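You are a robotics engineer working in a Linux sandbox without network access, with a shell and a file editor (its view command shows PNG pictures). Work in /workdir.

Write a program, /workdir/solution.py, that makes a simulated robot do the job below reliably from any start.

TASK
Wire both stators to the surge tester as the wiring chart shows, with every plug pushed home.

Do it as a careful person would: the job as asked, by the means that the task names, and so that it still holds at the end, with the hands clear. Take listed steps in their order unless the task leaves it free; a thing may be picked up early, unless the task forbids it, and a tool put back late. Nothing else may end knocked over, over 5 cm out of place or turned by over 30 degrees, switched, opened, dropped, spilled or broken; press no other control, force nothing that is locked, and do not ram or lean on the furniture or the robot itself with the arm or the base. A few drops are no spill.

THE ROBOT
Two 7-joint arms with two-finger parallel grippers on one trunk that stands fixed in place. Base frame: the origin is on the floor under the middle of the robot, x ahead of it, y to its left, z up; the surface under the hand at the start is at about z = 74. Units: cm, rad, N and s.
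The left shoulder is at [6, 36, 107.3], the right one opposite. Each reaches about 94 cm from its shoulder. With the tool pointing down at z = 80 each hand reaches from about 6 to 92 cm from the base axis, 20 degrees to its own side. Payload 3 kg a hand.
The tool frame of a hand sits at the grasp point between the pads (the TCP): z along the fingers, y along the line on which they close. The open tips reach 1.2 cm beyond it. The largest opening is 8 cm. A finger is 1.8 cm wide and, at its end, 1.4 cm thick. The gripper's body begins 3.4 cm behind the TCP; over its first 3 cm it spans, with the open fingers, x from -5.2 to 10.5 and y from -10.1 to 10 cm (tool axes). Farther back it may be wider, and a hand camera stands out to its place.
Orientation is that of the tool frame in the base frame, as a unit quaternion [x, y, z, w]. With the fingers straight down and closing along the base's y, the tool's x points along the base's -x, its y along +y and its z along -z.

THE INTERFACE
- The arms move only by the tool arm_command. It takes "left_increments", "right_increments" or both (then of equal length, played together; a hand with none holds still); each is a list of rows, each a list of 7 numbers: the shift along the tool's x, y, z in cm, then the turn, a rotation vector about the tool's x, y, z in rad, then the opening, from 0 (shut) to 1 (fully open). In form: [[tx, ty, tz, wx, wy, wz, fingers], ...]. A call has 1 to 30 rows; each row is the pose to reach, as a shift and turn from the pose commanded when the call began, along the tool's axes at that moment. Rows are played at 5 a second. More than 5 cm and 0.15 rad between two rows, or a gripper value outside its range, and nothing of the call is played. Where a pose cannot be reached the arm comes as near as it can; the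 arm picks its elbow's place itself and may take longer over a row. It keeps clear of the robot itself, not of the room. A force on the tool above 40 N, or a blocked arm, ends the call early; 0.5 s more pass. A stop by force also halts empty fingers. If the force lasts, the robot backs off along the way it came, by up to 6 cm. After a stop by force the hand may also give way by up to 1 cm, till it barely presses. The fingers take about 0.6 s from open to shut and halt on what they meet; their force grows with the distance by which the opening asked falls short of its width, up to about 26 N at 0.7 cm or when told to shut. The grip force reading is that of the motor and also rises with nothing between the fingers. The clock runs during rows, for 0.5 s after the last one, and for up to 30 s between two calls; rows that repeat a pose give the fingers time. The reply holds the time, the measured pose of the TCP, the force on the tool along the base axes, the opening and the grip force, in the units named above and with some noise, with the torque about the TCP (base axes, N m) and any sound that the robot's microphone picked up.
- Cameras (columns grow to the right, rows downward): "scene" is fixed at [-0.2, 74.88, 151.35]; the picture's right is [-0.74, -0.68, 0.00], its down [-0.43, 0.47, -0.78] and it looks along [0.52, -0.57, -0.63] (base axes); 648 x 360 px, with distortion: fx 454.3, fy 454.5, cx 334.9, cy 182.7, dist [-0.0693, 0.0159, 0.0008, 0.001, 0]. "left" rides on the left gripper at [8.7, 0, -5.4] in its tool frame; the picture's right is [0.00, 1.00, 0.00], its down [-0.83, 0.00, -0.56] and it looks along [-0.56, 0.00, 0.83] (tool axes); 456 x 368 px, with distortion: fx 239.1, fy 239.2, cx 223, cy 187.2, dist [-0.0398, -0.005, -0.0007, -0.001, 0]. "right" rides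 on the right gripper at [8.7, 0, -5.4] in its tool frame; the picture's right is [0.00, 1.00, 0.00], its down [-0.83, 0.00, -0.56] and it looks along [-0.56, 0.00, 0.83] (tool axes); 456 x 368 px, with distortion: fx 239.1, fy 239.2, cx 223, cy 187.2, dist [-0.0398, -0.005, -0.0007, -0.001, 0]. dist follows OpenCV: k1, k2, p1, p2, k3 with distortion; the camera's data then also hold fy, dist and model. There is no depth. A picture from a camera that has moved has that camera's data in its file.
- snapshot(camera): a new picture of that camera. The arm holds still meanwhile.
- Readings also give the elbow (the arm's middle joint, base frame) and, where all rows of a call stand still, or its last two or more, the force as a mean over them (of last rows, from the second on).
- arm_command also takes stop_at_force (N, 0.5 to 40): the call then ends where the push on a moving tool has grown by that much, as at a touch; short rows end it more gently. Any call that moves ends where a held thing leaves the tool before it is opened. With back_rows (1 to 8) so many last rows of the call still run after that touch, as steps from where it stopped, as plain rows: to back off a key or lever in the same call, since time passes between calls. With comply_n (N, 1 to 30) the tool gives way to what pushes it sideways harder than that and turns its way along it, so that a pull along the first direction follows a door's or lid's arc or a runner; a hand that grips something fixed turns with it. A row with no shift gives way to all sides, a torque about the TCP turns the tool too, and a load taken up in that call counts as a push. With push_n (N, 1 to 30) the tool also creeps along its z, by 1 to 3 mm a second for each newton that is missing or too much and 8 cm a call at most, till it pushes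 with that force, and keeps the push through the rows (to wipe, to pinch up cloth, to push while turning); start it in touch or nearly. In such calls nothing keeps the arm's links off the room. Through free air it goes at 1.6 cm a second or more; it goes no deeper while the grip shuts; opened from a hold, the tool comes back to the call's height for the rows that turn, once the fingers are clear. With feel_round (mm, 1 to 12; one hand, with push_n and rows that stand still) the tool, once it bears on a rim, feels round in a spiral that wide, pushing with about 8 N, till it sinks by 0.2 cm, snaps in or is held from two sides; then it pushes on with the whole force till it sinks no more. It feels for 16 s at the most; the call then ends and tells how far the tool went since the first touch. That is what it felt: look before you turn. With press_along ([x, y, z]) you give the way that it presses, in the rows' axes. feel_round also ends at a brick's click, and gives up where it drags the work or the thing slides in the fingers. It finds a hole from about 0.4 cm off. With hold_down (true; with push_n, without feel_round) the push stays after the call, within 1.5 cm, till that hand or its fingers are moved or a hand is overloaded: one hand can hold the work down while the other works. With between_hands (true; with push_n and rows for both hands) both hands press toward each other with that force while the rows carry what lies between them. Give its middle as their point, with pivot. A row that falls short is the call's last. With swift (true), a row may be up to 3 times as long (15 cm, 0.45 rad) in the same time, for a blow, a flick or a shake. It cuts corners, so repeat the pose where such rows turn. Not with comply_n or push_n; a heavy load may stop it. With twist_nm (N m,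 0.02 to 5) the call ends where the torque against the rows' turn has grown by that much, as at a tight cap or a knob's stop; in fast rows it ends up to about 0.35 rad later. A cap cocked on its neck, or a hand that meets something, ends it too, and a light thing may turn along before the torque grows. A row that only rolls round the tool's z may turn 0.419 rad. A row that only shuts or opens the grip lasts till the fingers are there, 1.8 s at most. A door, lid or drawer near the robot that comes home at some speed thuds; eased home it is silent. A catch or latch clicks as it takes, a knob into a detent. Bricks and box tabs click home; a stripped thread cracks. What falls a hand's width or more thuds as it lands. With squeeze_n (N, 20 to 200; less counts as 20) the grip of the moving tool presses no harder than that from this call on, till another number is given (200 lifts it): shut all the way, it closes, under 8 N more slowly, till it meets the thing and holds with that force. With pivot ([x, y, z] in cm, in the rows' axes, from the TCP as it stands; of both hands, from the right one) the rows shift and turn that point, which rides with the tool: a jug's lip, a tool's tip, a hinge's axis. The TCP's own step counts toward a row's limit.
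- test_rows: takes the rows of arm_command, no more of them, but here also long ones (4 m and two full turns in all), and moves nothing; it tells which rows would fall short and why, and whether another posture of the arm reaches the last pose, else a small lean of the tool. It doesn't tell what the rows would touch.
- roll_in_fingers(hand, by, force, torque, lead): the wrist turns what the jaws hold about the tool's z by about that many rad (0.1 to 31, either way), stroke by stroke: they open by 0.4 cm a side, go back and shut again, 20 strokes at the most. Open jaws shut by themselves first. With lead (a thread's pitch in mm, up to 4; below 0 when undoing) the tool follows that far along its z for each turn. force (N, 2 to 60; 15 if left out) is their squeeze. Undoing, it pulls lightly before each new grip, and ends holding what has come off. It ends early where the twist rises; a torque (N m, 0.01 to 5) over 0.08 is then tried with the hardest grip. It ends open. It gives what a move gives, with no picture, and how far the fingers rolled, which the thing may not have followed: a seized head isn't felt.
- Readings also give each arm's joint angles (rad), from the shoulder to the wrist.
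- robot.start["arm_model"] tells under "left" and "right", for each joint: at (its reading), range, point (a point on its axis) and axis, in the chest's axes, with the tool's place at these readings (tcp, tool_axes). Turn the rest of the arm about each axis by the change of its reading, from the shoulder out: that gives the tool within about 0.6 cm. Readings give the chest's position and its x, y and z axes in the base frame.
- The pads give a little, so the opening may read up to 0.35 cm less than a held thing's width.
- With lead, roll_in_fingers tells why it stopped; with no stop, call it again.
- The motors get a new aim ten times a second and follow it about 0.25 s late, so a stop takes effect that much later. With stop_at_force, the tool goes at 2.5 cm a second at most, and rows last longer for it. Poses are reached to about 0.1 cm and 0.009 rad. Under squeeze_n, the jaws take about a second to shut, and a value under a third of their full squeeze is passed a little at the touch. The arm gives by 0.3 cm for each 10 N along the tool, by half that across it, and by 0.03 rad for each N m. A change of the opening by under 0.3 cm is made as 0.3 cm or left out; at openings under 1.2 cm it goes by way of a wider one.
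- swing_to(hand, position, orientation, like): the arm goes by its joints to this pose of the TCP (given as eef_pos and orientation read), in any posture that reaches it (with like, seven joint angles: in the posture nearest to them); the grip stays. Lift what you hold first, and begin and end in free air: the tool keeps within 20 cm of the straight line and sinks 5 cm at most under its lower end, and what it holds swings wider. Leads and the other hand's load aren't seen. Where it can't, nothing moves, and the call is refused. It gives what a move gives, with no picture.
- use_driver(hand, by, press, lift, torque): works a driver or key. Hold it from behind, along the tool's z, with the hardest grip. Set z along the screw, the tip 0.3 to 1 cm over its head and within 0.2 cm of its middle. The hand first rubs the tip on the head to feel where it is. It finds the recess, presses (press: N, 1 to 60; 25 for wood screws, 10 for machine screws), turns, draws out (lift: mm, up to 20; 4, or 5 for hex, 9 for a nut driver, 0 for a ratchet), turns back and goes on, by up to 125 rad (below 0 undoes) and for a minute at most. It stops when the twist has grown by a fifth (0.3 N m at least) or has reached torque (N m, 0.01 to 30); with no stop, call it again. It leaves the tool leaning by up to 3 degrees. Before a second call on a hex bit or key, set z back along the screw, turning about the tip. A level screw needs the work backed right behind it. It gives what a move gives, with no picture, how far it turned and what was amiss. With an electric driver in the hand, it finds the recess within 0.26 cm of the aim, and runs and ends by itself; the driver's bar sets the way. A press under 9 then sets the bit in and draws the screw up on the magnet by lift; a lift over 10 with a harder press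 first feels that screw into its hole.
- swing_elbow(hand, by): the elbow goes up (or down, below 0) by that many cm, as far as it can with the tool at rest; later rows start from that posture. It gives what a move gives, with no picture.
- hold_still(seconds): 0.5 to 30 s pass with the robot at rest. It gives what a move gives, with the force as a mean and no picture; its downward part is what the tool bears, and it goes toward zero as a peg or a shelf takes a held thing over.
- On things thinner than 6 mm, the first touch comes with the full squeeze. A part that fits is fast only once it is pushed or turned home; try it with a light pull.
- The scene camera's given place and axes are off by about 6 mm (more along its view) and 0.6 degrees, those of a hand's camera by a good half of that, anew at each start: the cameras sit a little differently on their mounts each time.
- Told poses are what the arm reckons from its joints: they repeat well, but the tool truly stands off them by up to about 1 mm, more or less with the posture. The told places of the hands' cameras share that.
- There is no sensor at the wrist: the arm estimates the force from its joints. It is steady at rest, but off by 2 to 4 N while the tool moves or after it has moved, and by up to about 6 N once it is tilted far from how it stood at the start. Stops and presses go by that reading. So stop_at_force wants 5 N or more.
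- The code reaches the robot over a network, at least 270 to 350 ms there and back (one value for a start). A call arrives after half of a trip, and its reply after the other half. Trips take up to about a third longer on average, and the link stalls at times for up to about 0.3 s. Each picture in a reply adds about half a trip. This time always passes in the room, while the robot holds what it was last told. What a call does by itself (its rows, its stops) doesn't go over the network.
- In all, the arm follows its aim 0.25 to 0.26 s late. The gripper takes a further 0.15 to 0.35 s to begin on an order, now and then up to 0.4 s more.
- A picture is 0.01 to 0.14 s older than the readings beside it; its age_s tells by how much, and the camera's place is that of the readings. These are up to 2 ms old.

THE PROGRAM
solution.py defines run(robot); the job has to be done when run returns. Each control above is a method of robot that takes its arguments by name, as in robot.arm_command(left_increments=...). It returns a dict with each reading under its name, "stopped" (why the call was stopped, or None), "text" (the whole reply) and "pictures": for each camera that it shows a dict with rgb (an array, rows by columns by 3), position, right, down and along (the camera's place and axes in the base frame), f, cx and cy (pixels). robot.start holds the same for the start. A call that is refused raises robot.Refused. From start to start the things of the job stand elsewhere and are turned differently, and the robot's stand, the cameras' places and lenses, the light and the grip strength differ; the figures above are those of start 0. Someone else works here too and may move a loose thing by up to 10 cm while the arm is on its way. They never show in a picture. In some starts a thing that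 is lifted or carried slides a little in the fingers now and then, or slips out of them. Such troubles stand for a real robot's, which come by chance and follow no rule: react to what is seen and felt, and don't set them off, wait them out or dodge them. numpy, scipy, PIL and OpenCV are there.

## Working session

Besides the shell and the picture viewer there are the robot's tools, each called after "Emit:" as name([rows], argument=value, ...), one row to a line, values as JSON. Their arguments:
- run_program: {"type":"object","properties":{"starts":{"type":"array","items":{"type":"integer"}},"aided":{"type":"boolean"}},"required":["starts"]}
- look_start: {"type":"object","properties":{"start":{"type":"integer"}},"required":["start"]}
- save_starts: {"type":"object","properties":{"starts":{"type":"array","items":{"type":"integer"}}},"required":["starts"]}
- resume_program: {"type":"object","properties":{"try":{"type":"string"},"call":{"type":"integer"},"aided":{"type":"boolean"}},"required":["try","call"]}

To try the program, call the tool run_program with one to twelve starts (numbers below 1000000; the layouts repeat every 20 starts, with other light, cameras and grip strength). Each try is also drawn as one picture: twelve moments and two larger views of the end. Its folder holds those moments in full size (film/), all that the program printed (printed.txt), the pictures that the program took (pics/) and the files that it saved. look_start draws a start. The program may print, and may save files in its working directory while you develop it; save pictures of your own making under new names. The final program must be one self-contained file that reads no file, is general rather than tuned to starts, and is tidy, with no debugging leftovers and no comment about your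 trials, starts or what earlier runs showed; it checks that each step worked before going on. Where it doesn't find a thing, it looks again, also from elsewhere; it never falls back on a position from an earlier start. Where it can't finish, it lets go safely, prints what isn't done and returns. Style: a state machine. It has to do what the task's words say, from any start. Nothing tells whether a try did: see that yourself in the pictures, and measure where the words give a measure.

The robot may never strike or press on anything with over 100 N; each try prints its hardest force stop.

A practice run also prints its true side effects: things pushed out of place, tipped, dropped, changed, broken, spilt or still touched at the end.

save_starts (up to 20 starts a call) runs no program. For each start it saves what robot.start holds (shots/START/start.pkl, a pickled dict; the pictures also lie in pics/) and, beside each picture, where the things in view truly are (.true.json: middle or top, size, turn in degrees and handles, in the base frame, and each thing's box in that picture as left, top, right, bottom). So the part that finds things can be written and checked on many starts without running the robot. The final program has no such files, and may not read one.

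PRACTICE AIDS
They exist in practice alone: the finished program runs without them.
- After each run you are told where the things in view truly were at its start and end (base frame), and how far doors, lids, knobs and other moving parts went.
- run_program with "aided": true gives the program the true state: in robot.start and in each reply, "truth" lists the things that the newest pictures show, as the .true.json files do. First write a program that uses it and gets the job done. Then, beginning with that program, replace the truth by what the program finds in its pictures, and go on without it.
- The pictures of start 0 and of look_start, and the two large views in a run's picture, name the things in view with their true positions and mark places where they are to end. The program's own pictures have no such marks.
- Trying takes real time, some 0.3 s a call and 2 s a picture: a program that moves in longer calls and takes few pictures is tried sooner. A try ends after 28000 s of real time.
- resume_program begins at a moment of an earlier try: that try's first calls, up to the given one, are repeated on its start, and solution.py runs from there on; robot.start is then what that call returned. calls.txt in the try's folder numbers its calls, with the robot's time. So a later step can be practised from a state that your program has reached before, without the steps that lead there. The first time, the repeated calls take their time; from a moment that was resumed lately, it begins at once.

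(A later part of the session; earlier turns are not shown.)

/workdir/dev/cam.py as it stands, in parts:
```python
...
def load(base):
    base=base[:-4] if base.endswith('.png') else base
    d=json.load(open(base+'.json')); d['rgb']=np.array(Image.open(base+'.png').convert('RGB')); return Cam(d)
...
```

Emit:
resume_program(try="020_start30", call=55, aided=true)

```text
start 30: the program ran to its end; ended at 162 s after 26 calls; force stops 0; side effects: surge plug1a is still touched; surge plug1b is still touched; picture: runs/022_start30/film.png
truly, at the start (base frame, cm): red test lead middle [40.4, 39.0, 74.3]; red plug middle [33.1, 29.6, 74.6], turned 61.0 degrees; red plug middle [35.1, 29.4, 74.6], turned 58.0 degrees; red test lead middle [50.9, -34.5, 74.3]; red plug middle [49.2, -23.1, 74.6], turned 91.0 degrees; red plug middle [53.2, -23.2, 74.6], turned 92.0 degrees; yellow test lead middle [41.2, -34.2, 74.4]; yellow plug middle [41.7, -22.5, 74.6], turned 0.0 degrees; yellow plug middle [45.6, -23.5, 74.6], turned 4.0 degrees; yellow test lead middle [59.5, 34.4, 74.3]; yellow plug middle [57.3, 23.1, 74.6], turned 94.0 degrees; yellow plug middle [61.3, 23.0, 74.6], turned 85.0 degrees; blue test lead middle [61.1, -36.6, 74.3]; blue plug middle [61.8, -25.0, 74.6], turned 69.0 degrees; blue plug middle [65.7, -26.0, 74.6], turned 81.0 degrees; blue test lead middle [42.8, 38.7, 74.5]
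truly, at the end (base frame, cm): red test lead middle [40.4, 39.0, 74.3]; red plug middle [33.1, 29.6, 74.6], turned 61.0 degrees; red plug middle [35.1, 29.4, 74.6], turned 58.0 degrees; red test lead middle [61.5, -0.5, 109.1]; red plug middle [58.5, 12.4, 107.1], turned 90.0 degrees; red plug middle [58.6, -12.5, 105.0], turned -90.0 degrees; yellow test lead middle [41.2, -34.2, 74.4]; yellow plug middle [41.7, -22.5, 74.6], turned 0.0 degrees; yellow plug middle [45.6, -23.5, 74.6], turned 4.0 degrees; yellow test lead middle [59.5, 34.4, 74.3]; yellow plug middle [57.3, 23.1, 74.6], turned 94.0 degrees; yellow plug middle [61.3, 23.0, 74.6], turned 85.0 degrees; blue test lead middle [61.1, -36.6, 74.3]; blue plug middle [61.8, -25.0, 74.6], turned 69.0 degrees; blue plug middle [65.7, -26.0, 74.6], turned 81.0 degrees; blue test lead middle [42.8, 38.7, 74.5]
Not done: practice stop
filled 0 real 66
```

```bash
cd /workdir; ls -d --full-time runs/02[1-9]*; for d in runs/02[1-9]*; do grep -v " pic " $d/log.txt | cut -c1-170; done
```

```text
drwxr-xr-x 4 agent agent 4096 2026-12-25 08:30:47.519147184 +0000 runs/021_start20
drwxr-xr-x 4 agent agent 4096 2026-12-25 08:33:35.179155199 +0000 runs/022_start30
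59 0 STATE hand_over (0, 0, 'red')
62 131    feel right [-0. -0. -3.] False at [ 53.04  -4.98 100.36] F [0.  0.2 3. ]
63 133    grip right 7 -> 7.02 0.0 [ 53.03  -4.98 100.33] F [-0.5 -1.   1.5]
63 133 STATE take_hanging (0, 0, 'red')
65 135    hanging [ 59.18  -0.34 100.51] ax[-0.05 -0.25 -0.97] s0.98 ('centre', array([ 59.16,  -0.45, 100.13]), ([59.2, -0.4, 100.0], 19))
67 138    hanging [ 58.81  -0.62 100.54] ax[-0.05 -0.26 -0.97] s0.98 ('centre', array([ 58.79,  -0.73, 100.16]), ([59.0, -0.6, 100.0], 19))
69 140    hanging [ 58.88  -0.6  100.49] ax[-0.06 -0.26 -0.96] s0.98 ('centre', array([ 58.86,  -0.71, 100.1 ]), ([59.0, -0.6, 100.0], 19))
71 143    hanging [ 58.89  -0.62 100.53] ax[-0.13 -0.28 -0.95] s0.95 ('centre', array([ 58.84,  -0.73, 100.15]), ([59.0, -0.6, 100.0], 19))
71 143    located [ 58.94  -0.57 100.45] ax[-0.14 -0.3  -0.94] s0.87 ('centre', array([ 58.88,  -0.69, 100.07]), 'tilt 19', ([59.0, -0.6, 100.0], 19))
74 149    hanging [ 61.     0.97 100.07] ax[ 0.17 -0.31 -0.94] s0.97 ('centre', array([61.07,  0.84, 99.69]), ([60.7, 0.8, 100.0], 21))
76 151    hanging [ 60.93   0.95 100.13] ax[ 0.18 -0.3  -0.94] s0.96 ('centre', array([61.  ,  0.83, 99.76]), ([60.7, 0.8, 100.0], 21))
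78 154    hanging [ 60.6    0.85 100.5 ] ax[ 0.18 -0.3  -0.94] s0.92 ('centre', array([ 60.67,   0.73, 100.12]), ([60.7, 0.8, 100.0], 21))
78 154    located [ 60.65   0.89 100.43] ax[ 0.18 -0.31 -0.94] s0.87 ('centre', array([ 60.72,   0.77, 100.06]), 'tilt 21', ([60.7, 0.8, 100.0], 21))
80 158    hanging [ 60.84   0.92 100.8 ] ax[ 0.18 -0.3  -0.94] s0.73 ('centre', array([ 60.91,   0.8 , 100.43]), ([60.7, 0.8, 100.0], 21))
81 160    grip right 0 -> 1.14 33.7 [ 60.42   0.29 101.03] F [-0.9 -0.1  0. ]
82 160    held right [0.46 0.03 0.8 ] ax[-0.4  -0.03  0.92] s0.84 w 1.14  ('centre', array([ 61.21,   0.56, 100.16]), 'tilt 6', ([61.1, 0.5, 99.9], 7))
84 166    STOPPED stopped in row 11 (right hand): the force on the tool changed by as much as was asked; the 5
84 166    feel right [-0.   -0.   -2.65] True at [60.7   0.32 99.14] F [0.7 2.  1.4]
85 167    grip right 7 -> 7.02 0.1 [60.69  0.32 99.09] F [0.5 1.8 1.4]
86 170    FAILURE the hanging plug could not be gripped
86 170 STATE take_hanging (0, 0, 'red') 1 1
88 172    hanging [60.87  1.51 99.24] ax[ 0.14 -0.27 -0.95] s0.97 ('centre', array([60.93,  1.4 , 98.86]), ([60.5, 1.3, 99.3], 18))
90 175    hanging [60.83  1.51 99.22] ax[ 0.14 -0.27 -0.95] s0.97 ('centre', array([60.89,  1.41, 98.84]), ([60.4, 1.3, 99.3], 18))
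92 178    hanging [60.36  1.34 99.76] ax[ 0.17 -0.26 -0.95] s0.91 ('centre', array([60.43,  1.23, 99.38]), ([60.5, 1.3, 99.3], 18))
92 178    located [60.41  1.39 99.7 ] ax[ 0.18 -0.25 -0.95] s0.89 ('centre', array([60.48,  1.29, 99.32]), 'tilt 18', ([60.5, 1.3, 99.3], 18))
93 180    SHORT right [-1.28 -6.46 -0.  ] 0 deg goal [ 60.19   0.77 100.43] [-2.194, -0.454, 2.608, 1.646, -2.857, -0.574, -0.056] t: 180.1 left_eef_pos: [58.02, 2.05, 13
94 180    hanging [60.38  1.33 99.72] ax[ 0.19 -0.27 -0.94] s0.88 ('centre', array([60.46,  1.23, 99.35]), ([60.5, 1.3, 99.3], 18))
95 182    grip right 0 -> 0.0 23.6 [ 58.89  -5.67 100.45] F [0.  0.  0.8]
96 184    grip right 7 -> 7.05 0.0 [ 58.89  -5.67 100.45] F [0.  0.  0.8]
97 185    SHORT right [ 6.91  2.8  -0.95] 0 deg goal [ 51.6   -7.52 101.43] [-2.157, -0.457, 2.588, 1.646, -2.859, -0.569, -0.033] t: 185.3 left_eef_pos: [58.02, 2.08, 13
97 185    FAILURE the hanging plug could not be gripped
97 185 STATE take_hanging (0, 0, 'red') 2 1
99 188    hanging [60.9   1.38 99.08] ax[ 0.15 -0.26 -0.95] s0.96 ('centre', array([60.96,  1.28, 98.7 ]), ([60.5, 1.3, 99.3], 18))
101 190    hanging [60.83  1.36 99.17] ax[ 0.16 -0.25 -0.95] s0.95 ('centre', array([60.9 ,  1.26, 98.78]), ([60.5, 1.3, 99.3], 18))
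103 193    hanging [60.37  1.33 99.74] ax[ 0.17 -0.26 -0.95] s0.92 ('centre', array([60.44,  1.23, 99.36]), ([60.5, 1.3, 99.3], 18))
103 193    located [60.33  1.29 99.78] ax[ 0.19 -0.24 -0.95] s0.85 ('centre', array([60.41,  1.19, 99.39]), 'tilt 18', ([60.5, 1.3, 99.3], 18))
104 195    SHORT right [-1.16 -6.49 -0.16] 0 deg goal [ 60.15   0.66 100.52] [-2.255, -0.443, 2.669, 1.646, -2.857, -0.574, -0.112] t: 195.3 left_eef_pos: [58.03, 2.06, 1
105 195    hanging [60.43  1.33 99.74] ax[ 0.19 -0.27 -0.94] s0.89 ('centre', array([60.51,  1.23, 99.36]), ([60.5, 1.3, 99.3], 18))
106 198    grip right 0 -> 0.0 23.7 [ 58.98  -5.81 100.39] F [-0.4  0.1 -0.6]
107 200    grip right 7 -> 6.99 0.0 [ 58.98  -5.81 100.39] F [-0.4  0.1 -0.6]
108 201    SHORT right [ 6.73  2.93 -1.07] 1 deg goal [ 52.01  -7.86 101.52] [-2.225, -0.449, 2.651, 1.641, -2.857, -0.569, -0.093] t: 200.7 left_eef_pos: [58.01, 2.06, 1
108 201    FAILURE the hanging plug could not be gripped
108 201 STATE take_hanging (0, 0, 'red') 3 1
110 203    hanging [60.99  1.41 99.01] ax[ 0.13 -0.27 -0.95] s0.95 ('centre', array([61.04,  1.3 , 98.63]), ([60.5, 1.3, 99.3], 18))
112 205    hanging [60.96  1.39 99.05] ax[ 0.14 -0.27 -0.95] s0.97 ('centre', array([61.02,  1.28, 98.66]), ([60.5, 1.3, 99.3], 18))
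114 208    hanging [60.32  1.27 99.79] ax[ 0.18 -0.25 -0.95] s0.89 ('centre', array([60.39,  1.17, 99.41]), ([60.5, 1.3, 99.3], 18))
114 208    located [60.33  1.27 99.77] ax[ 0.19 -0.24 -0.95] s0.85 ('centre', array([60.4 ,  1.18, 99.39]), 'tilt 18', ([60.5, 1.3, 99.3], 18))
115 211    SHORT right [-1.12 -6.45  0.07] 0 deg goal [ 60.15   0.64 100.52] [-2.253, -0.438, 2.667, 1.649, -2.854, -0.569, -0.117] t: 210.7 left_eef_pos: [58.04, 2.06, 1
116 211    hanging [60.36  1.36 99.69] ax[ 0.2  -0.29 -0.94] s0.89 ('centre', array([60.44,  1.25, 99.32]), ([60.5, 1.3, 99.3], 18))
117 213    grip right 0 -> 0.0 26.3 [ 59.01  -5.8  100.62] F [0.5 1.  0.1]
118 215    grip right 7 -> 7.05 0.1 [ 59.01  -5.8  100.62] F [0.5 1.  0.1]
119 216    SHORT right [ 6.76  2.96 -0.9 ] 1 deg goal [ 51.99  -7.88 101.52] [-2.225, -0.447, 2.651, 1.641, -2.855, -0.571, -0.098] t: 216.0 left_eef_pos: [58.01, 2.06, 1
119 216    FAILURE the hanging plug could not be gripped
119 216 STATE take_hanging (0, 0, 'red') 4 1
121 218    hanging [60.88  1.38 99.11] ax[ 0.15 -0.26 -0.95] s0.96 ('centre', array([60.94,  1.27, 98.73]), ([60.5, 1.3, 99.3], 18))
123 221    hanging [60.95  1.4  99.02] ax[ 0.15 -0.26 -0.95] s0.96 ('centre', array([61.01,  1.29, 98.64]), ([60.5, 1.3, 99.3], 18))
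125 224    hanging [60.33  1.32 99.8 ] ax[ 0.17 -0.26 -0.95] s0.89 ('centre', array([60.4 ,  1.21, 99.43]), ([60.5, 1.3, 99.3], 18))
125 224    located [60.33  1.3  99.8 ] ax[ 0.19 -0.24 -0.95] s0.84 ('centre', array([60.4 ,  1.21, 99.42]), 'tilt 18', ([60.5, 1.3, 99.3], 18))
126 226    SHORT right [-1.01 -6.57 -0.17] 1 deg goal [ 60.15   0.67 100.54] [-2.269, -0.442, 2.679, 1.648, -2.852, -0.569, -0.133] t: 226.0 left_eef_pos: [58.03, 2.07, 1
127 226    hanging [60.41  1.32 99.76] ax[ 0.19 -0.27 -0.94] s0.89 ('centre', array([60.48,  1.21, 99.38]), ([60.5, 1.3, 99.3], 18))
128 229    grip right 0 -> 0.0 26.5 [ 59.12  -5.86 100.4 ] F [-0.1  0.2 -1.1]
129 231    grip right 7 -> 6.99 0.0 [ 59.12  -5.86 100.4 ] F [-0.1  0.3 -1.1]
130 232    SHORT right [ 6.72  2.91 -1.02] 1 deg goal [ 52.06  -7.93 101.54] [-2.239, -0.447, 2.663, 1.639, -2.855, -0.574, -0.11] t: 231.7 left_eef_pos: [58.0, 2.07, 131
130 232    FAILURE the hanging plug could not be gripped
130 232 STATE take_hanging (0, 0, 'red') 5 1
132 234    hanging [60.96  1.41 99.03] ax[ 0.14 -0.27 -0.95] s0.96 ('centre', array([61.01,  1.3 , 98.65]), ([60.5, 1.3, 99.3], 18))
134 236    hanging [60.81  1.38 99.17] ax[ 0.16 -0.26 -0.95] s0.95 ('centre', array([60.87,  1.28, 98.79]), ([60.5, 1.3, 99.3], 18))
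136 239    hanging [60.36  1.32 99.73] ax[ 0.17 -0.26 -0.95] s0.90 ('centre', array([60.43,  1.22, 99.35]), ([60.5, 1.3, 99.3], 18))
136 239    located [60.35  1.31 99.73] ax[ 0.18 -0.24 -0.95] s0.85 ('centre', array([60.43,  1.21, 99.35]), 'tilt 18', ([60.5, 1.3, 99.3], 18))
137 242    SHORT right [-1.22 -6.52  0.18] 1 deg goal [ 60.16   0.69 100.47] [-2.218, -0.44, 2.632, 1.655, -2.857, -0.569, -0.089] t: 241.6 left_eef_pos: [58.04, 2.05, 13
138 242    hanging [60.41  1.3  99.78] ax[ 0.17 -0.25 -0.95] s0.84 ('centre', array([60.48,  1.2 , 99.4 ]), ([60.5, 1.3, 99.3], 18))
139 244    grip right 0 -> 0.0 26.0 [ 58.92  -5.8  100.68] F [-0.4  0.4  1.2]
140 246    grip right 7 -> 6.99 0.0 [ 58.92  -5.8  100.68] F [-0.5  0.4  1.2]
141 247    SHORT right [ 6.78  2.8  -0.78] 1 deg goal [ 51.83  -7.74 101.47] [-2.19, -0.449, 2.616, 1.644, -2.857, -0.571, -0.07] t: 246.8 left_eef_pos: [58.01, 2.07, 131
141 247    FAILURE the hanging plug could not be gripped
141 247 STATE take_hanging (0, 0, 'red') 6 1
141 247    FAILURE the hanging plug could not be taken
141 247 STATE lay_down (0, 0, 'red')
141 247 Traceback (most recent call last):
  File "solution.py", line 1550, in run
    job.run(first)
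    ~~~~~~~^^^^^^^
  File "solution.py", line 871, in run
    state = state()
  File "solution.py", line 1528, in g
    return f(j, *a)
  File "solution.py", line 1050, in lay_down
    view, yaw = self.overview[hand], -90 * SIDE[hand]
                ~~~~~~~~~~~~~^^^^^^
KeyError: 'left'

55 0 STATE hand_over (0, 0, 'red')
58 124    feel right [-0. -0. -3.] False at [ 53.08  -5.02 100.33] F [-0.5  2.9 -2.4]
59 126    grip right 7 -> 7.05 0.0 [ 53.04  -5.02 100.24] F [-0.8  2.7 -4.5]
59 126 STATE take_hanging (0, 0, 'red')
61 127    hanging [ 58.99  -0.05 100.54] ax[-0.07 -0.24 -0.97] s0.98 ('centre', array([ 58.96,  -0.15, 100.16]), ([59.2, -0.1, 99.8], 18))
63 130    hanging [ 58.68  -0.37 100.52] ax[-0.08 -0.25 -0.96] s0.99 ('centre', array([ 58.65,  -0.47, 100.13]), ([58.9, -0.4, 99.9], 19))
65 132    hanging [ 58.69  -0.36 100.51] ax[-0.08 -0.25 -0.96] s0.98 ('centre', array([ 58.66,  -0.46, 100.12]), ([58.9, -0.4, 99.9], 19))
67 135    hanging [ 58.74  -0.45 100.46] ax[-0.12 -0.25 -0.96] s0.97 ('centre', array([ 58.69,  -0.55, 100.08]), ([58.9, -0.4, 99.9], 19))
67 135    located [ 58.88  -0.32 100.29] ax[-0.16 -0.29 -0.94] s0.93 ('centre', array([58.82, -0.43, 99.92]), 'tilt 19', ([58.9, -0.4, 99.9], 19))
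70 140    hanging [ 60.38   1.02 100.25] ax[ 0.15 -0.31 -0.94] s0.98 ('centre', array([60.44,  0.9 , 99.88]), ([60.5, 0.9, 99.8], 20))
72 143    hanging [ 60.42   1.02 100.22] ax[ 0.14 -0.31 -0.94] s0.98 ('centre', array([60.48,  0.9 , 99.85]), ([60.5, 0.9, 99.8], 20))
74 145    hanging [ 60.29   0.95 100.35] ax[ 0.16 -0.3  -0.94] s0.94 ('centre', array([60.36,  0.83, 99.97]), ([60.5, 0.9, 99.8], 20))
74 145    located [ 60.34   1.   100.29] ax[ 0.15 -0.31 -0.94] s0.95 ('centre', array([60.4 ,  0.87, 99.91]), 'tilt 20', ([60.5, 0.9, 99.8], 20))
76 149    hanging [ 60.5    1.05 100.51] ax[ 0.15 -0.3  -0.94] s0.83 ('centre', array([ 60.56,   0.93, 100.13]), ([60.5, 0.9, 99.8], 20))
77 152    grip right 0 -> 1.13 42.1 [ 59.96   0.46 100.93] F [-1.8  0.5 -2.2]
78 152    held right [0.03 0.01 1.05] ax[-0.39  0.01  0.92] s0.86 w 1.13  ('centre', array([60.6 ,  0.53, 99.66]), 'tilt 9', ([60.6, 0.5, 99.6], 9))
78 152 STATE take_stock (0, 0, 'red')
79 154 STATE bring_down (0, 0, 'red')
81 162 GIVEUP practice stop
```

```bash
cd /workdir; cat > dev/joints.py <<'E'
import pickle,sys,glob,numpy as np
np.set_printoptions(precision=2,suppress=True,linewidth=200,sign=' ',floatmode='fixed')
S=pickle.load(open(glob.glob('/workdir/runs/%s*/states.pkl'%sys.argv[1])[0],'rb')); lo,hi=map(int,sys.argv[2:4])
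for (n,name),b in S.items():
    if lo<=n<=hi and name not in('take_stock',):
        r=pickle.loads(b)[4]; print('%4d %-12s'%(n,name),np.array(r['left_joint angles']),np.array(r['right_joint angles']),np.round(r['left_elbow']).astype(int),np.round(r['right_elbow']).astype(int))
E
python3 dev/joints.py 021 0 110; python3 dev/joints.py 020_start20 0 210; python3 dev/joints.py 020_start30 580 620; python3 -c "
import pickle;s=pickle.load(open('shots/0/start.pkl','rb'));print([j['range'] for j in s['arm_model']['left']['joints']] if 'joints' in s['arm_model']['left'] else s['arm_model']['left'])"; cat dev/kin.py
```

```text
  59 hand_over    [ 0.58  0.17  0.04  2.15 -0.41  0.45 -2.41] [ 0.72 -0.07 -0.40  1.75  1.40  1.23 -1.63] [  17   28  137] [ 12 -35 139]
  63 take_hanging [ 0.68 -0.01 -0.03  1.59 -0.29  1.20 -2.44] [-1.03 -1.19  1.70  2.62  0.01 -0.53 -1.58] [  12   31  139] [ -2  -6 118]
  86 take_hanging [ 0.76  0.36 -0.03  1.00 -0.45  1.85 -1.48] [-1.78  0.14  2.31  2.46 -0.48  0.39 -2.57] [  20   23  134] [ 12 -36 139]
  97 take_hanging [ 0.76  0.36 -0.03  1.00 -0.45  1.85 -1.48] [-2.16 -0.46  2.59  1.65 -2.86 -0.57 -0.03] [  20   23  134] [ 21 -21 133]
 108 take_hanging [ 0.76  0.36 -0.03  1.00 -0.45  1.85 -1.48] [-2.23 -0.45  2.65  1.64 -2.86 -0.57 -0.09] [  20   23  134] [ 21 -22 133]
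   0 survey       [ 0.05 -0.46  0.04  2.44  0.02  1.16  0.08] [ 0.56 -0.26  0.16  2.33  0.04  1.07  0.69] [ -1  36 139] [  5 -35 140]
  28 study_chart  [ 0.22 -0.47 -0.14  2.45 -0.58  1.26 -1.27] [ 0.75  0.25 -0.21  1.79 -0.12  1.41 -0.46] [ -1  39 139] [ 19 -26 136]
  30 choose_lead  [ 0.53 -0.28 -0.50  2.52 -2.86  0.34 -0.37] [ 0.66  0.01 -0.26  2.25 -0.49  1.14 -0.91] [   6   40  140] [ 14 -33 139]
  33 pick_up      [ 0.52  0.02 -0.12  2.24 -0.50  1.14 -0.91] [ 0.66  0.02 -0.26  2.24 -0.50  1.14 -0.90] [  14   33  139] [ 14 -32 139]
  38 hang_up      [ 0.52  0.02 -0.12  2.24 -0.50  1.14 -0.91] [ 0.47  0.58 -0.21  2.23  0.33  0.36 -1.58] [  14   33  139] [ 28 -26 129]
  40 take_hanging [ 0.65 -0.71 -0.13  2.81 -1.07  0.78 -1.56] [ 0.72 -0.07 -0.40  1.75  1.40  1.23 -1.63] [ -5  46 137] [ 12 -35 139]
  59 hand_over    [ 0.58  0.17  0.04  2.15 -0.41  0.45 -2.41] [ 0.72 -0.07 -0.40  1.75  1.40  1.23 -1.63] [  17   28  137] [ 12 -35 139]
  62 take_hanging [ 0.68 -0.01 -0.03  1.58 -0.28  1.21 -2.44] [-0.93 -1.14  1.54  2.59 -0.21 -0.32 -1.73] [  12   31  139] [ -5  -8 121]
  73 bring_down   [ 0.68 -0.01 -0.03  1.58 -0.28  1.21 -2.44] [-0.09  0.15  0.67  2.18 -0.59  0.47 -2.28] [  12   31  139] [ 18 -32 138]
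  75 plug_in      [ 0.57 -0.10 -0.12  2.29 -0.38  0.57 -2.40] [-0.14 -0.10  0.58  2.32 -0.30  0.50 -2.46] [  11   34  140] [ 10 -32 139]
  92 plug_in      [ 0.47 -0.01 -0.47  2.63  0.06  0.09 -3.20] [ 0.11 -0.29  0.46  2.52 -0.14  0.57 -2.46] [  14   36  139] [  4 -33 140]
 109 choose_lead  [ 0.42 -0.96 -0.53  2.93 -0.62  0.74 -2.75] [ 0.12 -0.29  0.46  2.52 -0.14  0.57 -2.46] [-12  49 131] [  4 -33 140]
 112 pick_up      [ 0.25  0.02  0.14  2.24 -0.50  1.14 -0.91] [-0.25  0.02  0.65  2.24 -0.51  1.14 -0.89] [  14   33  139] [ 14 -33 139]
 117 hang_up      [ 0.28  0.34  0.00  2.80 -0.05  0.00 -0.74] [-0.25  0.02  0.65  2.24 -0.51  1.14 -0.90] [  24   31  134] [ 14 -33 139]
 119 take_hanging [ 0.99 -0.09 -0.65  1.76  1.37  1.19 -1.63] [ 0.12 -0.77  0.36  2.87 -0.62  0.51 -1.86] [  12   35  139] [-11 -35 135]
 137 hand_over    [ 0.99 -0.08 -0.65  1.75  1.37  1.20 -1.63] [-1.64 -0.27  2.26  2.17  0.02  0.40 -2.71] [  12   35  139] [ 13 -23 136]
 140 take_hanging [-0.93 -1.17  1.50  2.58 -0.39 -0.33 -1.56] [-1.29  0.02  1.96  1.58 -0.31  1.21 -2.42] [ -5   8 120] [ 13 -32 139]
 156 bring_down   [-0.56  0.39  1.16  2.12 -0.87  0.56 -2.30] [-1.29  0.02  1.96  1.58 -0.31  1.21 -2.42] [  23   38  135] [ 13 -32 139]
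 158 plug_in      [-0.66 -0.17  1.10  2.33 -0.08  0.48 -2.61] [-1.49  0.26  1.98  2.26 -0.72  0.68 -2.19] [   9   29  139] [ 14 -40 139]
 184 plug_in      [-0.21 -0.53  0.30  2.76  0.23  0.51 -3.24] [-1.60 -0.22  2.05  2.45 -0.06  0.22 -2.58] [ -3  32 138] [ 14 -26 137]
 203 choose_lead  [-0.21 -0.53  0.30  2.76  0.23  0.51 -3.24] [ 0.02 -0.87  0.29  2.93  0.18  0.65 -3.00] [ -3  32 138] [-13 -34 134]
 206 pick_up      [-1.23 -0.55  1.55  2.27  0.09  1.04 -1.35] [-1.23 -0.52  1.55  2.27  0.06  1.03 -1.33] [   8   18  134] [  9 -19 135]
 580 choose_lead  [ 0.09 -1.09  0.31  3.02  0.23  0.85 -2.97] [-0.00 -0.76  0.10  2.94  0.07  0.52 -3.10] [-19  36 129] [-10 -35 136]
 583 pick_up      [-0.98 -0.65  1.36  2.42  0.19  1.04 -1.41] [-0.90 -0.50  1.30  2.42  0.02  1.03 -1.26] [   3   17  134] [  4 -21 136]
 588 hang_up      [-0.98 -0.65  1.36  2.42  0.19  1.04 -1.41] [-2.09 -0.91  2.20  2.21  1.23  0.74 -0.01] [   3   17  134] [ 26 -15 123]
 590 take_hanging [-0.17 -0.92  0.73  2.90  0.00  0.42 -2.29] [-0.39 -0.08  0.66  1.73  1.46  1.29 -1.62] [-14  27 131] [ 11 -33 139]
 597 take_hanging [-1.07 -0.33  1.54  2.64 -0.48 -0.43 -2.43] [-0.58 -0.45  1.09  1.93  1.53  0.12 -1.15] [   9   23  137] [  1 -24 137]
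 604 take_hanging [-1.12 -0.36  1.62  2.59 -0.48 -0.40 -2.37] [-1.23 -1.33  1.08  1.73  0.42  0.83  0.74] [   8   22  137] [  3  -5 119]
 615 take_hanging [-1.11 -0.37  1.61  2.60 -0.47 -0.40 -2.37] [-1.23 -1.33  1.08  1.73  0.42  0.83  0.74] [   8   22  137] [  3  -6 118]
{'at': [-0.24644, -0.23283, 0.03665, 2.30017, 0.01012, 1.0746, -0.21537], 'range': [[-2.86234, 2.86234], [-1.72788, 1.72788], [-2.86234, 2.86234], [0.10472, 3.03687], [-2.86234, 2.86234], [-0.57596, 3.12414], [-3.64774, 2.07694]], 'point': [[6.0, 36.0, 0.0], [6.0, 36.0, 0.0], [-1.07, 34.22, 30.75], [6.78, 35.88, 32.65], [43.62, 43.86, 21.61], [43.62, 43.86, 21.61], [52.21, 45.74, 10.9]], 'axis': [[0.0, 0.0, -1.0], [-0.2439, 0.9698, 0.0], [0.2238, 0.0563, -0.973], [-0.2091, 0.9779, 0.0085], [-0.8589, -0.1878, 0.4764], [-0.2138, 0.9769, -0.0004], [0.0003, 0.0005, 1.0]], 'slides': [False, False, False, False, False, False, False], 'tcp': [52.21, 45.73, 0.9], 'tool_axes': [[-1.0, -0.0001, 0.0003], [-0.0001, 1.0, -0.0005], [-0.0003, -0.0005, -1.0]]}
import numpy as np, pickle
from scipy.spatial.transform import Rotation as Rot
from scipy.optimize import least_squares
M=pickle.load(open('/workdir/shots/0/start.pkl','rb'))['arm_model']
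def fk(h,q,allp=False):
    m=M[h]; R=np.eye(3); t=np.zeros(3); pts=[]
    for i in range(7):
        p=np.array(m['point'][i]); pts.append(R@p+t)
        Q=Rot.from_rotvec(np.array(m['axis'][i])*(q[i]-m['at'][i])).as_matrix()
        t=t+R@(p-Q@p); R=R@Q
    p=R@np.array(m['tcp'])+t+[0,0,107.3]; T=R@np.array(m['tool_axes']).T
    return (p,T,np.array(pts)+[0,0,107.3]) if allp else (p,T)
def ik(h,p,R,q0=None):
    m=M[h]; rg=np.array(m['range']); q0=np.clip(np.array(m['at'] if q0 is None else q0),rg[:,0]+1e-3,rg[:,1]-1e-3)
    def f(q):
        a,T=fk(h,q); return np.r_[a-p,30*Rot.from_matrix(T.T@R).as_rotvec(),0.03*(q-q0)]
    s=least_squares(f,q0,bounds=(rg[:,0],rg[:,1]))
    return s.x,np.linalg.norm(s.fun[:6])
```

```bash
cd /workdir/dev; ls; ls parts; wc -l parts/*; cat build.py
```

```text
base.py
brief.sh
build.py
cam.py
charts20.pkl
debug.py
ed.py
exp1.py
exp2.py
exp3.py
exp4.py
exp5.py
exp6.py
grips.py
joints.py
kin.py
lib.py
m.png
m2.png
mk6.py
mont.py
names.py
o0.png
o1.png
o2.png
o2.py
over.py
parts
parts_016
parts_020
pics.py
rows20.pkl
t_free.py
t_opt.py
t_opt2.py
x_stop.py
10_head.py
20_camera.py
30_sockets.py
35_chart.py
40_plugs.py
50_grasps.py
60_arms.py
70_job.py
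   45 parts/10_head.py
   59 parts/20_camera.py
   97 parts/30_sockets.py
   80 parts/35_chart.py
  261 parts/40_plugs.py
  119 parts/50_grasps.py
  152 parts/60_arms.py
  636 parts/70_job.py
 1449 total
"""build.py [final] | [stop=N] [resume=run:call:state] [extra=file]"""
import sys,glob,pickle,base64,re
src=''.join(open(f).read() for f in sorted(glob.glob('/workdir/dev/parts/*.py')))
a=dict(x.split('=') if '=' in x else (x,1) for x in sys.argv[1:])
if 'final' not in a:
    res=None
    if 'resume' in a:
        res=[]
        for item in a['resume'].split(','):
            r,n,name=item.split(':'); S=pickle.load(open(glob.glob('/workdir/runs/%s*/states.pkl'%r)[0],'rb'))
            res.append((int(n),name,base64.b64encode(S[int(n),name]).decode()))
    names=[n for n in 'survey study_chart take_stock choose_lead pick_up hang_up take_hanging hand_over bring_down plug_in unplug inspect fetch lay_down draw_back withdraw let_hang let_go'.split() if 'def %s(self'%n in src]
    src+='\nRESUME=%r\nSTOP_AFTER=%s\nSTATE_NAMES=%r\n'%(res,a.get('stop',99),names)+open('/workdir/dev/debug.py').read()
    if 'extra' in a: src+=open(a['extra']).read()
compile(src,'solution','exec'); open('/workdir/solution.py','w').write(src)
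```

```bash
cd /workdir/dev; cat parts/10_head.py parts/20_camera.py parts/60_arms.py
```

```text
"""Wire two stators to the surge tester as the wiring chart shows."""
import cv2
import numpy as np
from scipy import ndimage
from scipy.optimize import least_squares
from scipy.spatial.transform import Rotation

UP = np.array([0.0, 0.0, 1.0])
HANDS = ("left", "right")
SIDE = {"left": 1, "right": -1}
OTHER = {"left": "right", "right": "left"}
COLOURS = ("red", "yellow", "blue", "green")

TABLE_Z = 74.0
# Sockets from left to right: their names, their places along the row and the row's height over the table.
SOCKETS = {"tester": tuple("12345678"), "fixture": ("AU", "AV", "AW", "AE", "BU", "BV", "BW", "BE")}
ALONG_ROW = {"tester": 3.8 * (3.5 - np.arange(8)),
             "fixture": np.array([13.9, 10.1, 6.3, 2.5, -2.5, -6.3, -10.1, -13.9])}
ROW_HEIGHT = {"tester": 5.0, "fixture": 6.0}
RING_RADII = {"tester": (0.47, 0.85), "fixture": (0.46, 0.9)}


def unit(v):
    v = np.asarray(v, float)
    return v / np.linalg.norm(v)


def turn(vector):
    return Rotation.from_rotvec(vector).as_matrix()


def heading(angle):
    return np.array([np.cos(angle), np.sin(angle), 0.0])


def pointing(yaw, lean=0.0):
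    """Tool axes with the fingers down. The camera looks toward the heading yaw and is raised by lean (degrees)."""
    return Rotation.from_euler("ZY", [yaw, lean], degrees=True).as_matrix() @ np.diag([-1.0, 1.0, -1.0])


def axes_along(z, x):
    """Axes with the given z, and with their x as near as can be to the given one."""
    z = unit(z)
    x = unit(np.asarray(x, float) - z * (z @ x))
    return np.column_stack([x, np.cross(z, x), z])


# ---------------------------------------------------------------- cameras

class View:
    """A picture with its camera. mount_error is the camera's shift and turn on its mount, in its own axes."""

    def __init__(self, picture, hand=None, mount_error=np.zeros(6)):
        self.hand = hand
        self.rgb = np.asarray(picture["rgb"], np.float32)
        u, _, vt = np.linalg.svd(np.column_stack([picture["right"], picture["down"], picture["along"]]))
        self.told = np.array(picture["position"], float), u @ vt
        self.focal = np.array([picture["f"], picture.get("fy", picture["f"])])
        self.centre = np.array([picture["cx"], picture["cy"]])
        self.dist = np.array(picture.get("dist", np.zeros(5)), float)
        self.correct(mount_error)

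    def correct(self, mount_error):
        position, axes = self.told
        self.position, self.axes = position + axes @ mount_error[:3], axes @ turn(mount_error[3:])

    def project(self, points):
        """Pixels of points in the base frame; points out of the field of view go far outside the picture."""
        local = (np.asarray(points, float) - self.position) @ self.axes
        depth = np.maximum(local[..., 2], 1e-3)
        x, y = local[..., 0] / depth, local[..., 1] / depth
        r2 = np.minimum(x * x + y * y, 2.5)
        k1, k2, p1, p2, k3 = self.dist
        gain = 1 + r2 * (k1 + r2 * (k2 + r2 * k3))
        u = x * gain + 2 * p1 * x * y + p2 * (r2 + 2 * x * x)
        v = y * gain + p1 * (r2 + 2 * y * y) + 2 * p2 * x * y
        return np.clip(np.stack([u, v], -1) * self.focal + self.centre, -5000, 5000)

    def ray(self, pixels):
        pixels = np.asarray(pixels, float)
        matrix = np.array([[self.focal[0], 0, self.centre[0]], [0, self.focal[1], self.centre[1]], [0, 0, 1]])
        flat = cv2.undistortPoints(pixels.reshape(-1, 1, 2), matrix, self.dist).reshape(-1, 2)
        rays = np.c_[flat, np.ones(len(flat))] @ self.axes.T
        return (rays / np.linalg.norm(rays, axis=1)[:, None]).reshape(pixels.shape[:-1] + (3,))

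    def at_height(self, pixels, z):
        rays = self.ray(pixels)
        return self.position + rays * ((z - self.position[2]) / rays[..., 2])[..., None]

    def sees(self, points, margin=3):
        pixels = self.project(points)
        return np.all((pixels > margin) & (pixels < np.array(self.rgb.shape[1::-1]) - 1 - margin), axis=-1)

    def sample(self, points, image=None):
        """The picture's values at a two-dimensional array of points."""
        pixels = self.project(points).astype(np.float32)
        return cv2.remap(self.rgb if image is None else image, pixels[..., 0], pixels[..., 1], cv2.INTER_LINEAR)


def level_grid(centre, half_x, half_y, step):
    """Points of a level rectangle, indexed by x, then y."""
    nx, ny = int(round(half_x / step)), int(round(half_y / step))
    x, y = np.meshgrid(np.arange(-nx, nx + 1) * step, np.arange(-ny, ny + 1) * step, indexing="ij")
    return np.asarray(centre, float) + np.stack([x, y, np.zeros_like(x)], -1)


# ---------------------------------------------------------------- arms

ARM_STIFFNESS = 25.0


def split_yaw(hand, axes):
    """The tool's yaw, counted so that it doesn't pass the end of the wrist's range, and the rest of its turn."""
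    yaw = np.arctan2(-axes[0, 1], axes[1, 1])
    middle = -SIDE[hand] * np.radians(55)
    yaw = middle + (yaw - middle + np.pi) % (2 * np.pi) - np.pi
    return yaw, turn(-yaw * UP) @ axes


def between(hand, start, end, part):
    """The pose that lies this part of the way from one pose to another."""
    (yaw0, rest0), (yaw1, rest1) = split_yaw(hand, start[1]), split_yaw(hand, end[1])
    if angle_between(start[1], end[1]) < 1.75 and abs(yaw1 - yaw0) < np.pi:
        yaw0, rest0, yaw1, rest1 = 0, start[1], 0, end[1]
    rest = rest0 @ turn(part * Rotation.from_matrix(rest0.T @ rest1).as_rotvec())
    return start[0] + part * (end[0] - start[0]), turn((yaw0 + part * (yaw1 - yaw0)) * UP) @ rest


def angle_between(axes, other):
    return Rotation.from_matrix(axes.T @ other).magnitude()


class Interrupted(Exception):
    """A move ended early: the hand met something, or what it held has left it."""


class Touched(Interrupted):
    """A move ended at the light touch that it was feeling for."""


class Arms:
    """Both arms and their cameras."""

    def __init__(self, robot):
        self.robot, self.reading = robot, robot.start
        self.opening = {hand: robot.start[f"{hand}_gripper_width"] for hand in HANDS}
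        self.mount_error = {hand: np.zeros(6) for hand in HANDS}
        self.pop_heard = False

    def pose(self, hand):
        return (np.array(self.reading[f"{hand}_eef_pos"]),
                Rotation.from_quat(self.reading[f"{hand}_orientation"]).as_matrix())

    def force(self, hand):
        return np.array(self.reading[f"{hand}_contact_force"])

    def width(self, hand):
        return self.reading[f"{hand}_gripper_width"]

    def look(self, hand):
        return View(self.robot.snapshot(camera=hand)["pictures"][hand], hand, self.mount_error[hand])

    def row(self, hand, pose):
        position, axes = self.pose(hand)
        return [*((pose[0] - position) @ axes), *Rotation.from_matrix(axes.T @ pose[1]).as_rotvec(),
                float(np.clip(self.opening[hand] / 8, 0, 1))]

    def move(self, step=4.5, guard=None, **paths):
        """Lead one hand or both through lists of poses, leg by leg in step. A push of guard newtons interrupts it."""
        last, track = {hand: self.pose(hand) for hand in paths}, []
        for leg in range(max(map(len, paths.values()))):
            goal = {hand: path[min(leg, len(path) - 1)] for hand, path in paths.items()}
            count = max(self.rows_needed(hand, last[hand], goal[hand], step) for hand in paths)
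            track += [{hand: between(hand, last[hand], goal[hand], (k + 1) / count) for hand in paths}
                      for k in range(count)]
            last = goal
        track += track[-1:] * (2 if step > 0.6 else 0)
        while track:
            rows = {hand: np.array([self.row(hand, poses[hand]) for poses in track[:30]]) for hand in paths}
            steps = np.array([np.diff(r[:, :6], axis=0, prepend=0) for r in rows.values()])
            if self.too_long(steps[:, 0]).any():
                track.insert(0, {hand: between(hand, self.pose(hand), track[0][hand], 0.5) for hand in paths})
                continue
            count = int(np.argmax(np.r_[self.too_long(steps).any(0), True]))
            self.play({hand: r[:count] for hand, r in rows.items()}, guard)
            track = track[count:]

    @staticmethod
    def too_long(steps):
        return (np.linalg.norm(steps[..., :3], axis=-1) > 4.9) | (np.linalg.norm(steps[..., 3:], axis=-1) > 0.148)

    @staticmethod
    def rows_needed(hand, start, end, step):
        turning = angle_between(start[1], between(hand, start, end, 0.1)[1]) * 10
        return max(1, int(np.ceil(max(np.linalg.norm(end[0] - start[0]) / step, turning / 0.12))))

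    def play(self, rows, guard=None, **manner):
        order = {f"{hand}_increments": np.asarray(r).tolist() for hand, r in rows.items()}
        try:
            self.reading = self.robot.arm_command(**order, **manner, **({"stop_at_force": guard} if guard else {}))
        except self.robot.Refused as refusal:
            raise Interrupted(refusal) from refusal
        self.pop_heard |= self.heard("pop")
        reason = self.reading["stopped"]
        if reason:
            raise Touched(reason) if "as much as was asked" in reason else Interrupted(reason)

    def creep(self, hand, path, force, step=0.5):
        """Lead a hand slowly through poses. Tells whether it got through without meeting that much force."""
        try:
            self.move(step, force, **{hand: path})
        except Touched:
            return False
        return True

    def rise(self, height, hands=HANDS):
        """Raise those of the hands that are under a height straight up to it."""
        poses = {hand: self.pose(hand) for hand in hands}
        paths = {hand: [(np.r_[position[:2], height], axes)] for hand, (position, axes) in poses.items() if position[2] < height - 1}
        if paths:
            self.move(step=3, **paths)

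    def shift(self, hand, by, step=0.3, guard=None):
        """Move a hand's aim by a short way in the base frame, whatever presses on the hand."""
        count = int(np.clip(np.ceil(np.linalg.norm(by) / step), 1, 30))
        local = by @ self.pose(hand)[1]
        self.play({hand: [[*(local * (k + 1) / count), 0, 0, 0, self.opening[hand] / 8] for k in range(count)]}, guard)

    def feel(self, hand, by, force, step=0.2):
        """Shift a hand slowly until the push on it has grown by a force. Tells whether it did."""
        try:
            self.shift(hand, by, step, force)
        except Touched:
            return True
        return False

    def press(self, hand, force, seconds=1.6, rocking=None):
        """Press straight down with a force, giving way to the sides or else rocking through a list of shifts."""
        axes = self.pose(hand)[1]
        shifts = np.zeros((round(5 * seconds), 3)) if rocking is None else rocking @ axes
        self.play({hand: [[*shift, 0, 0, 0, self.opening[hand] / 8] for shift in shifts]},
                  push_n=force, press_along=(-UP @ axes).tolist(), **({"comply_n": 3} if rocking is None else {}))

    def ease(self, hand):
        """Take the hand's aim back up by as much as the arm gives under its push."""
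        self.shift(hand, max(self.force(hand)[2], 0) / ARM_STIFFNESS * UP)

    def grip(self, hand, opening):
        self.opening[hand] = opening
        self.shift(hand, np.zeros(3))

    def wait(self, seconds):
        self.reading = self.robot.hold_still(seconds=seconds)

    def heard(self, sound):
        return sound in self.reading["text"].partition("heard:")[2]
```

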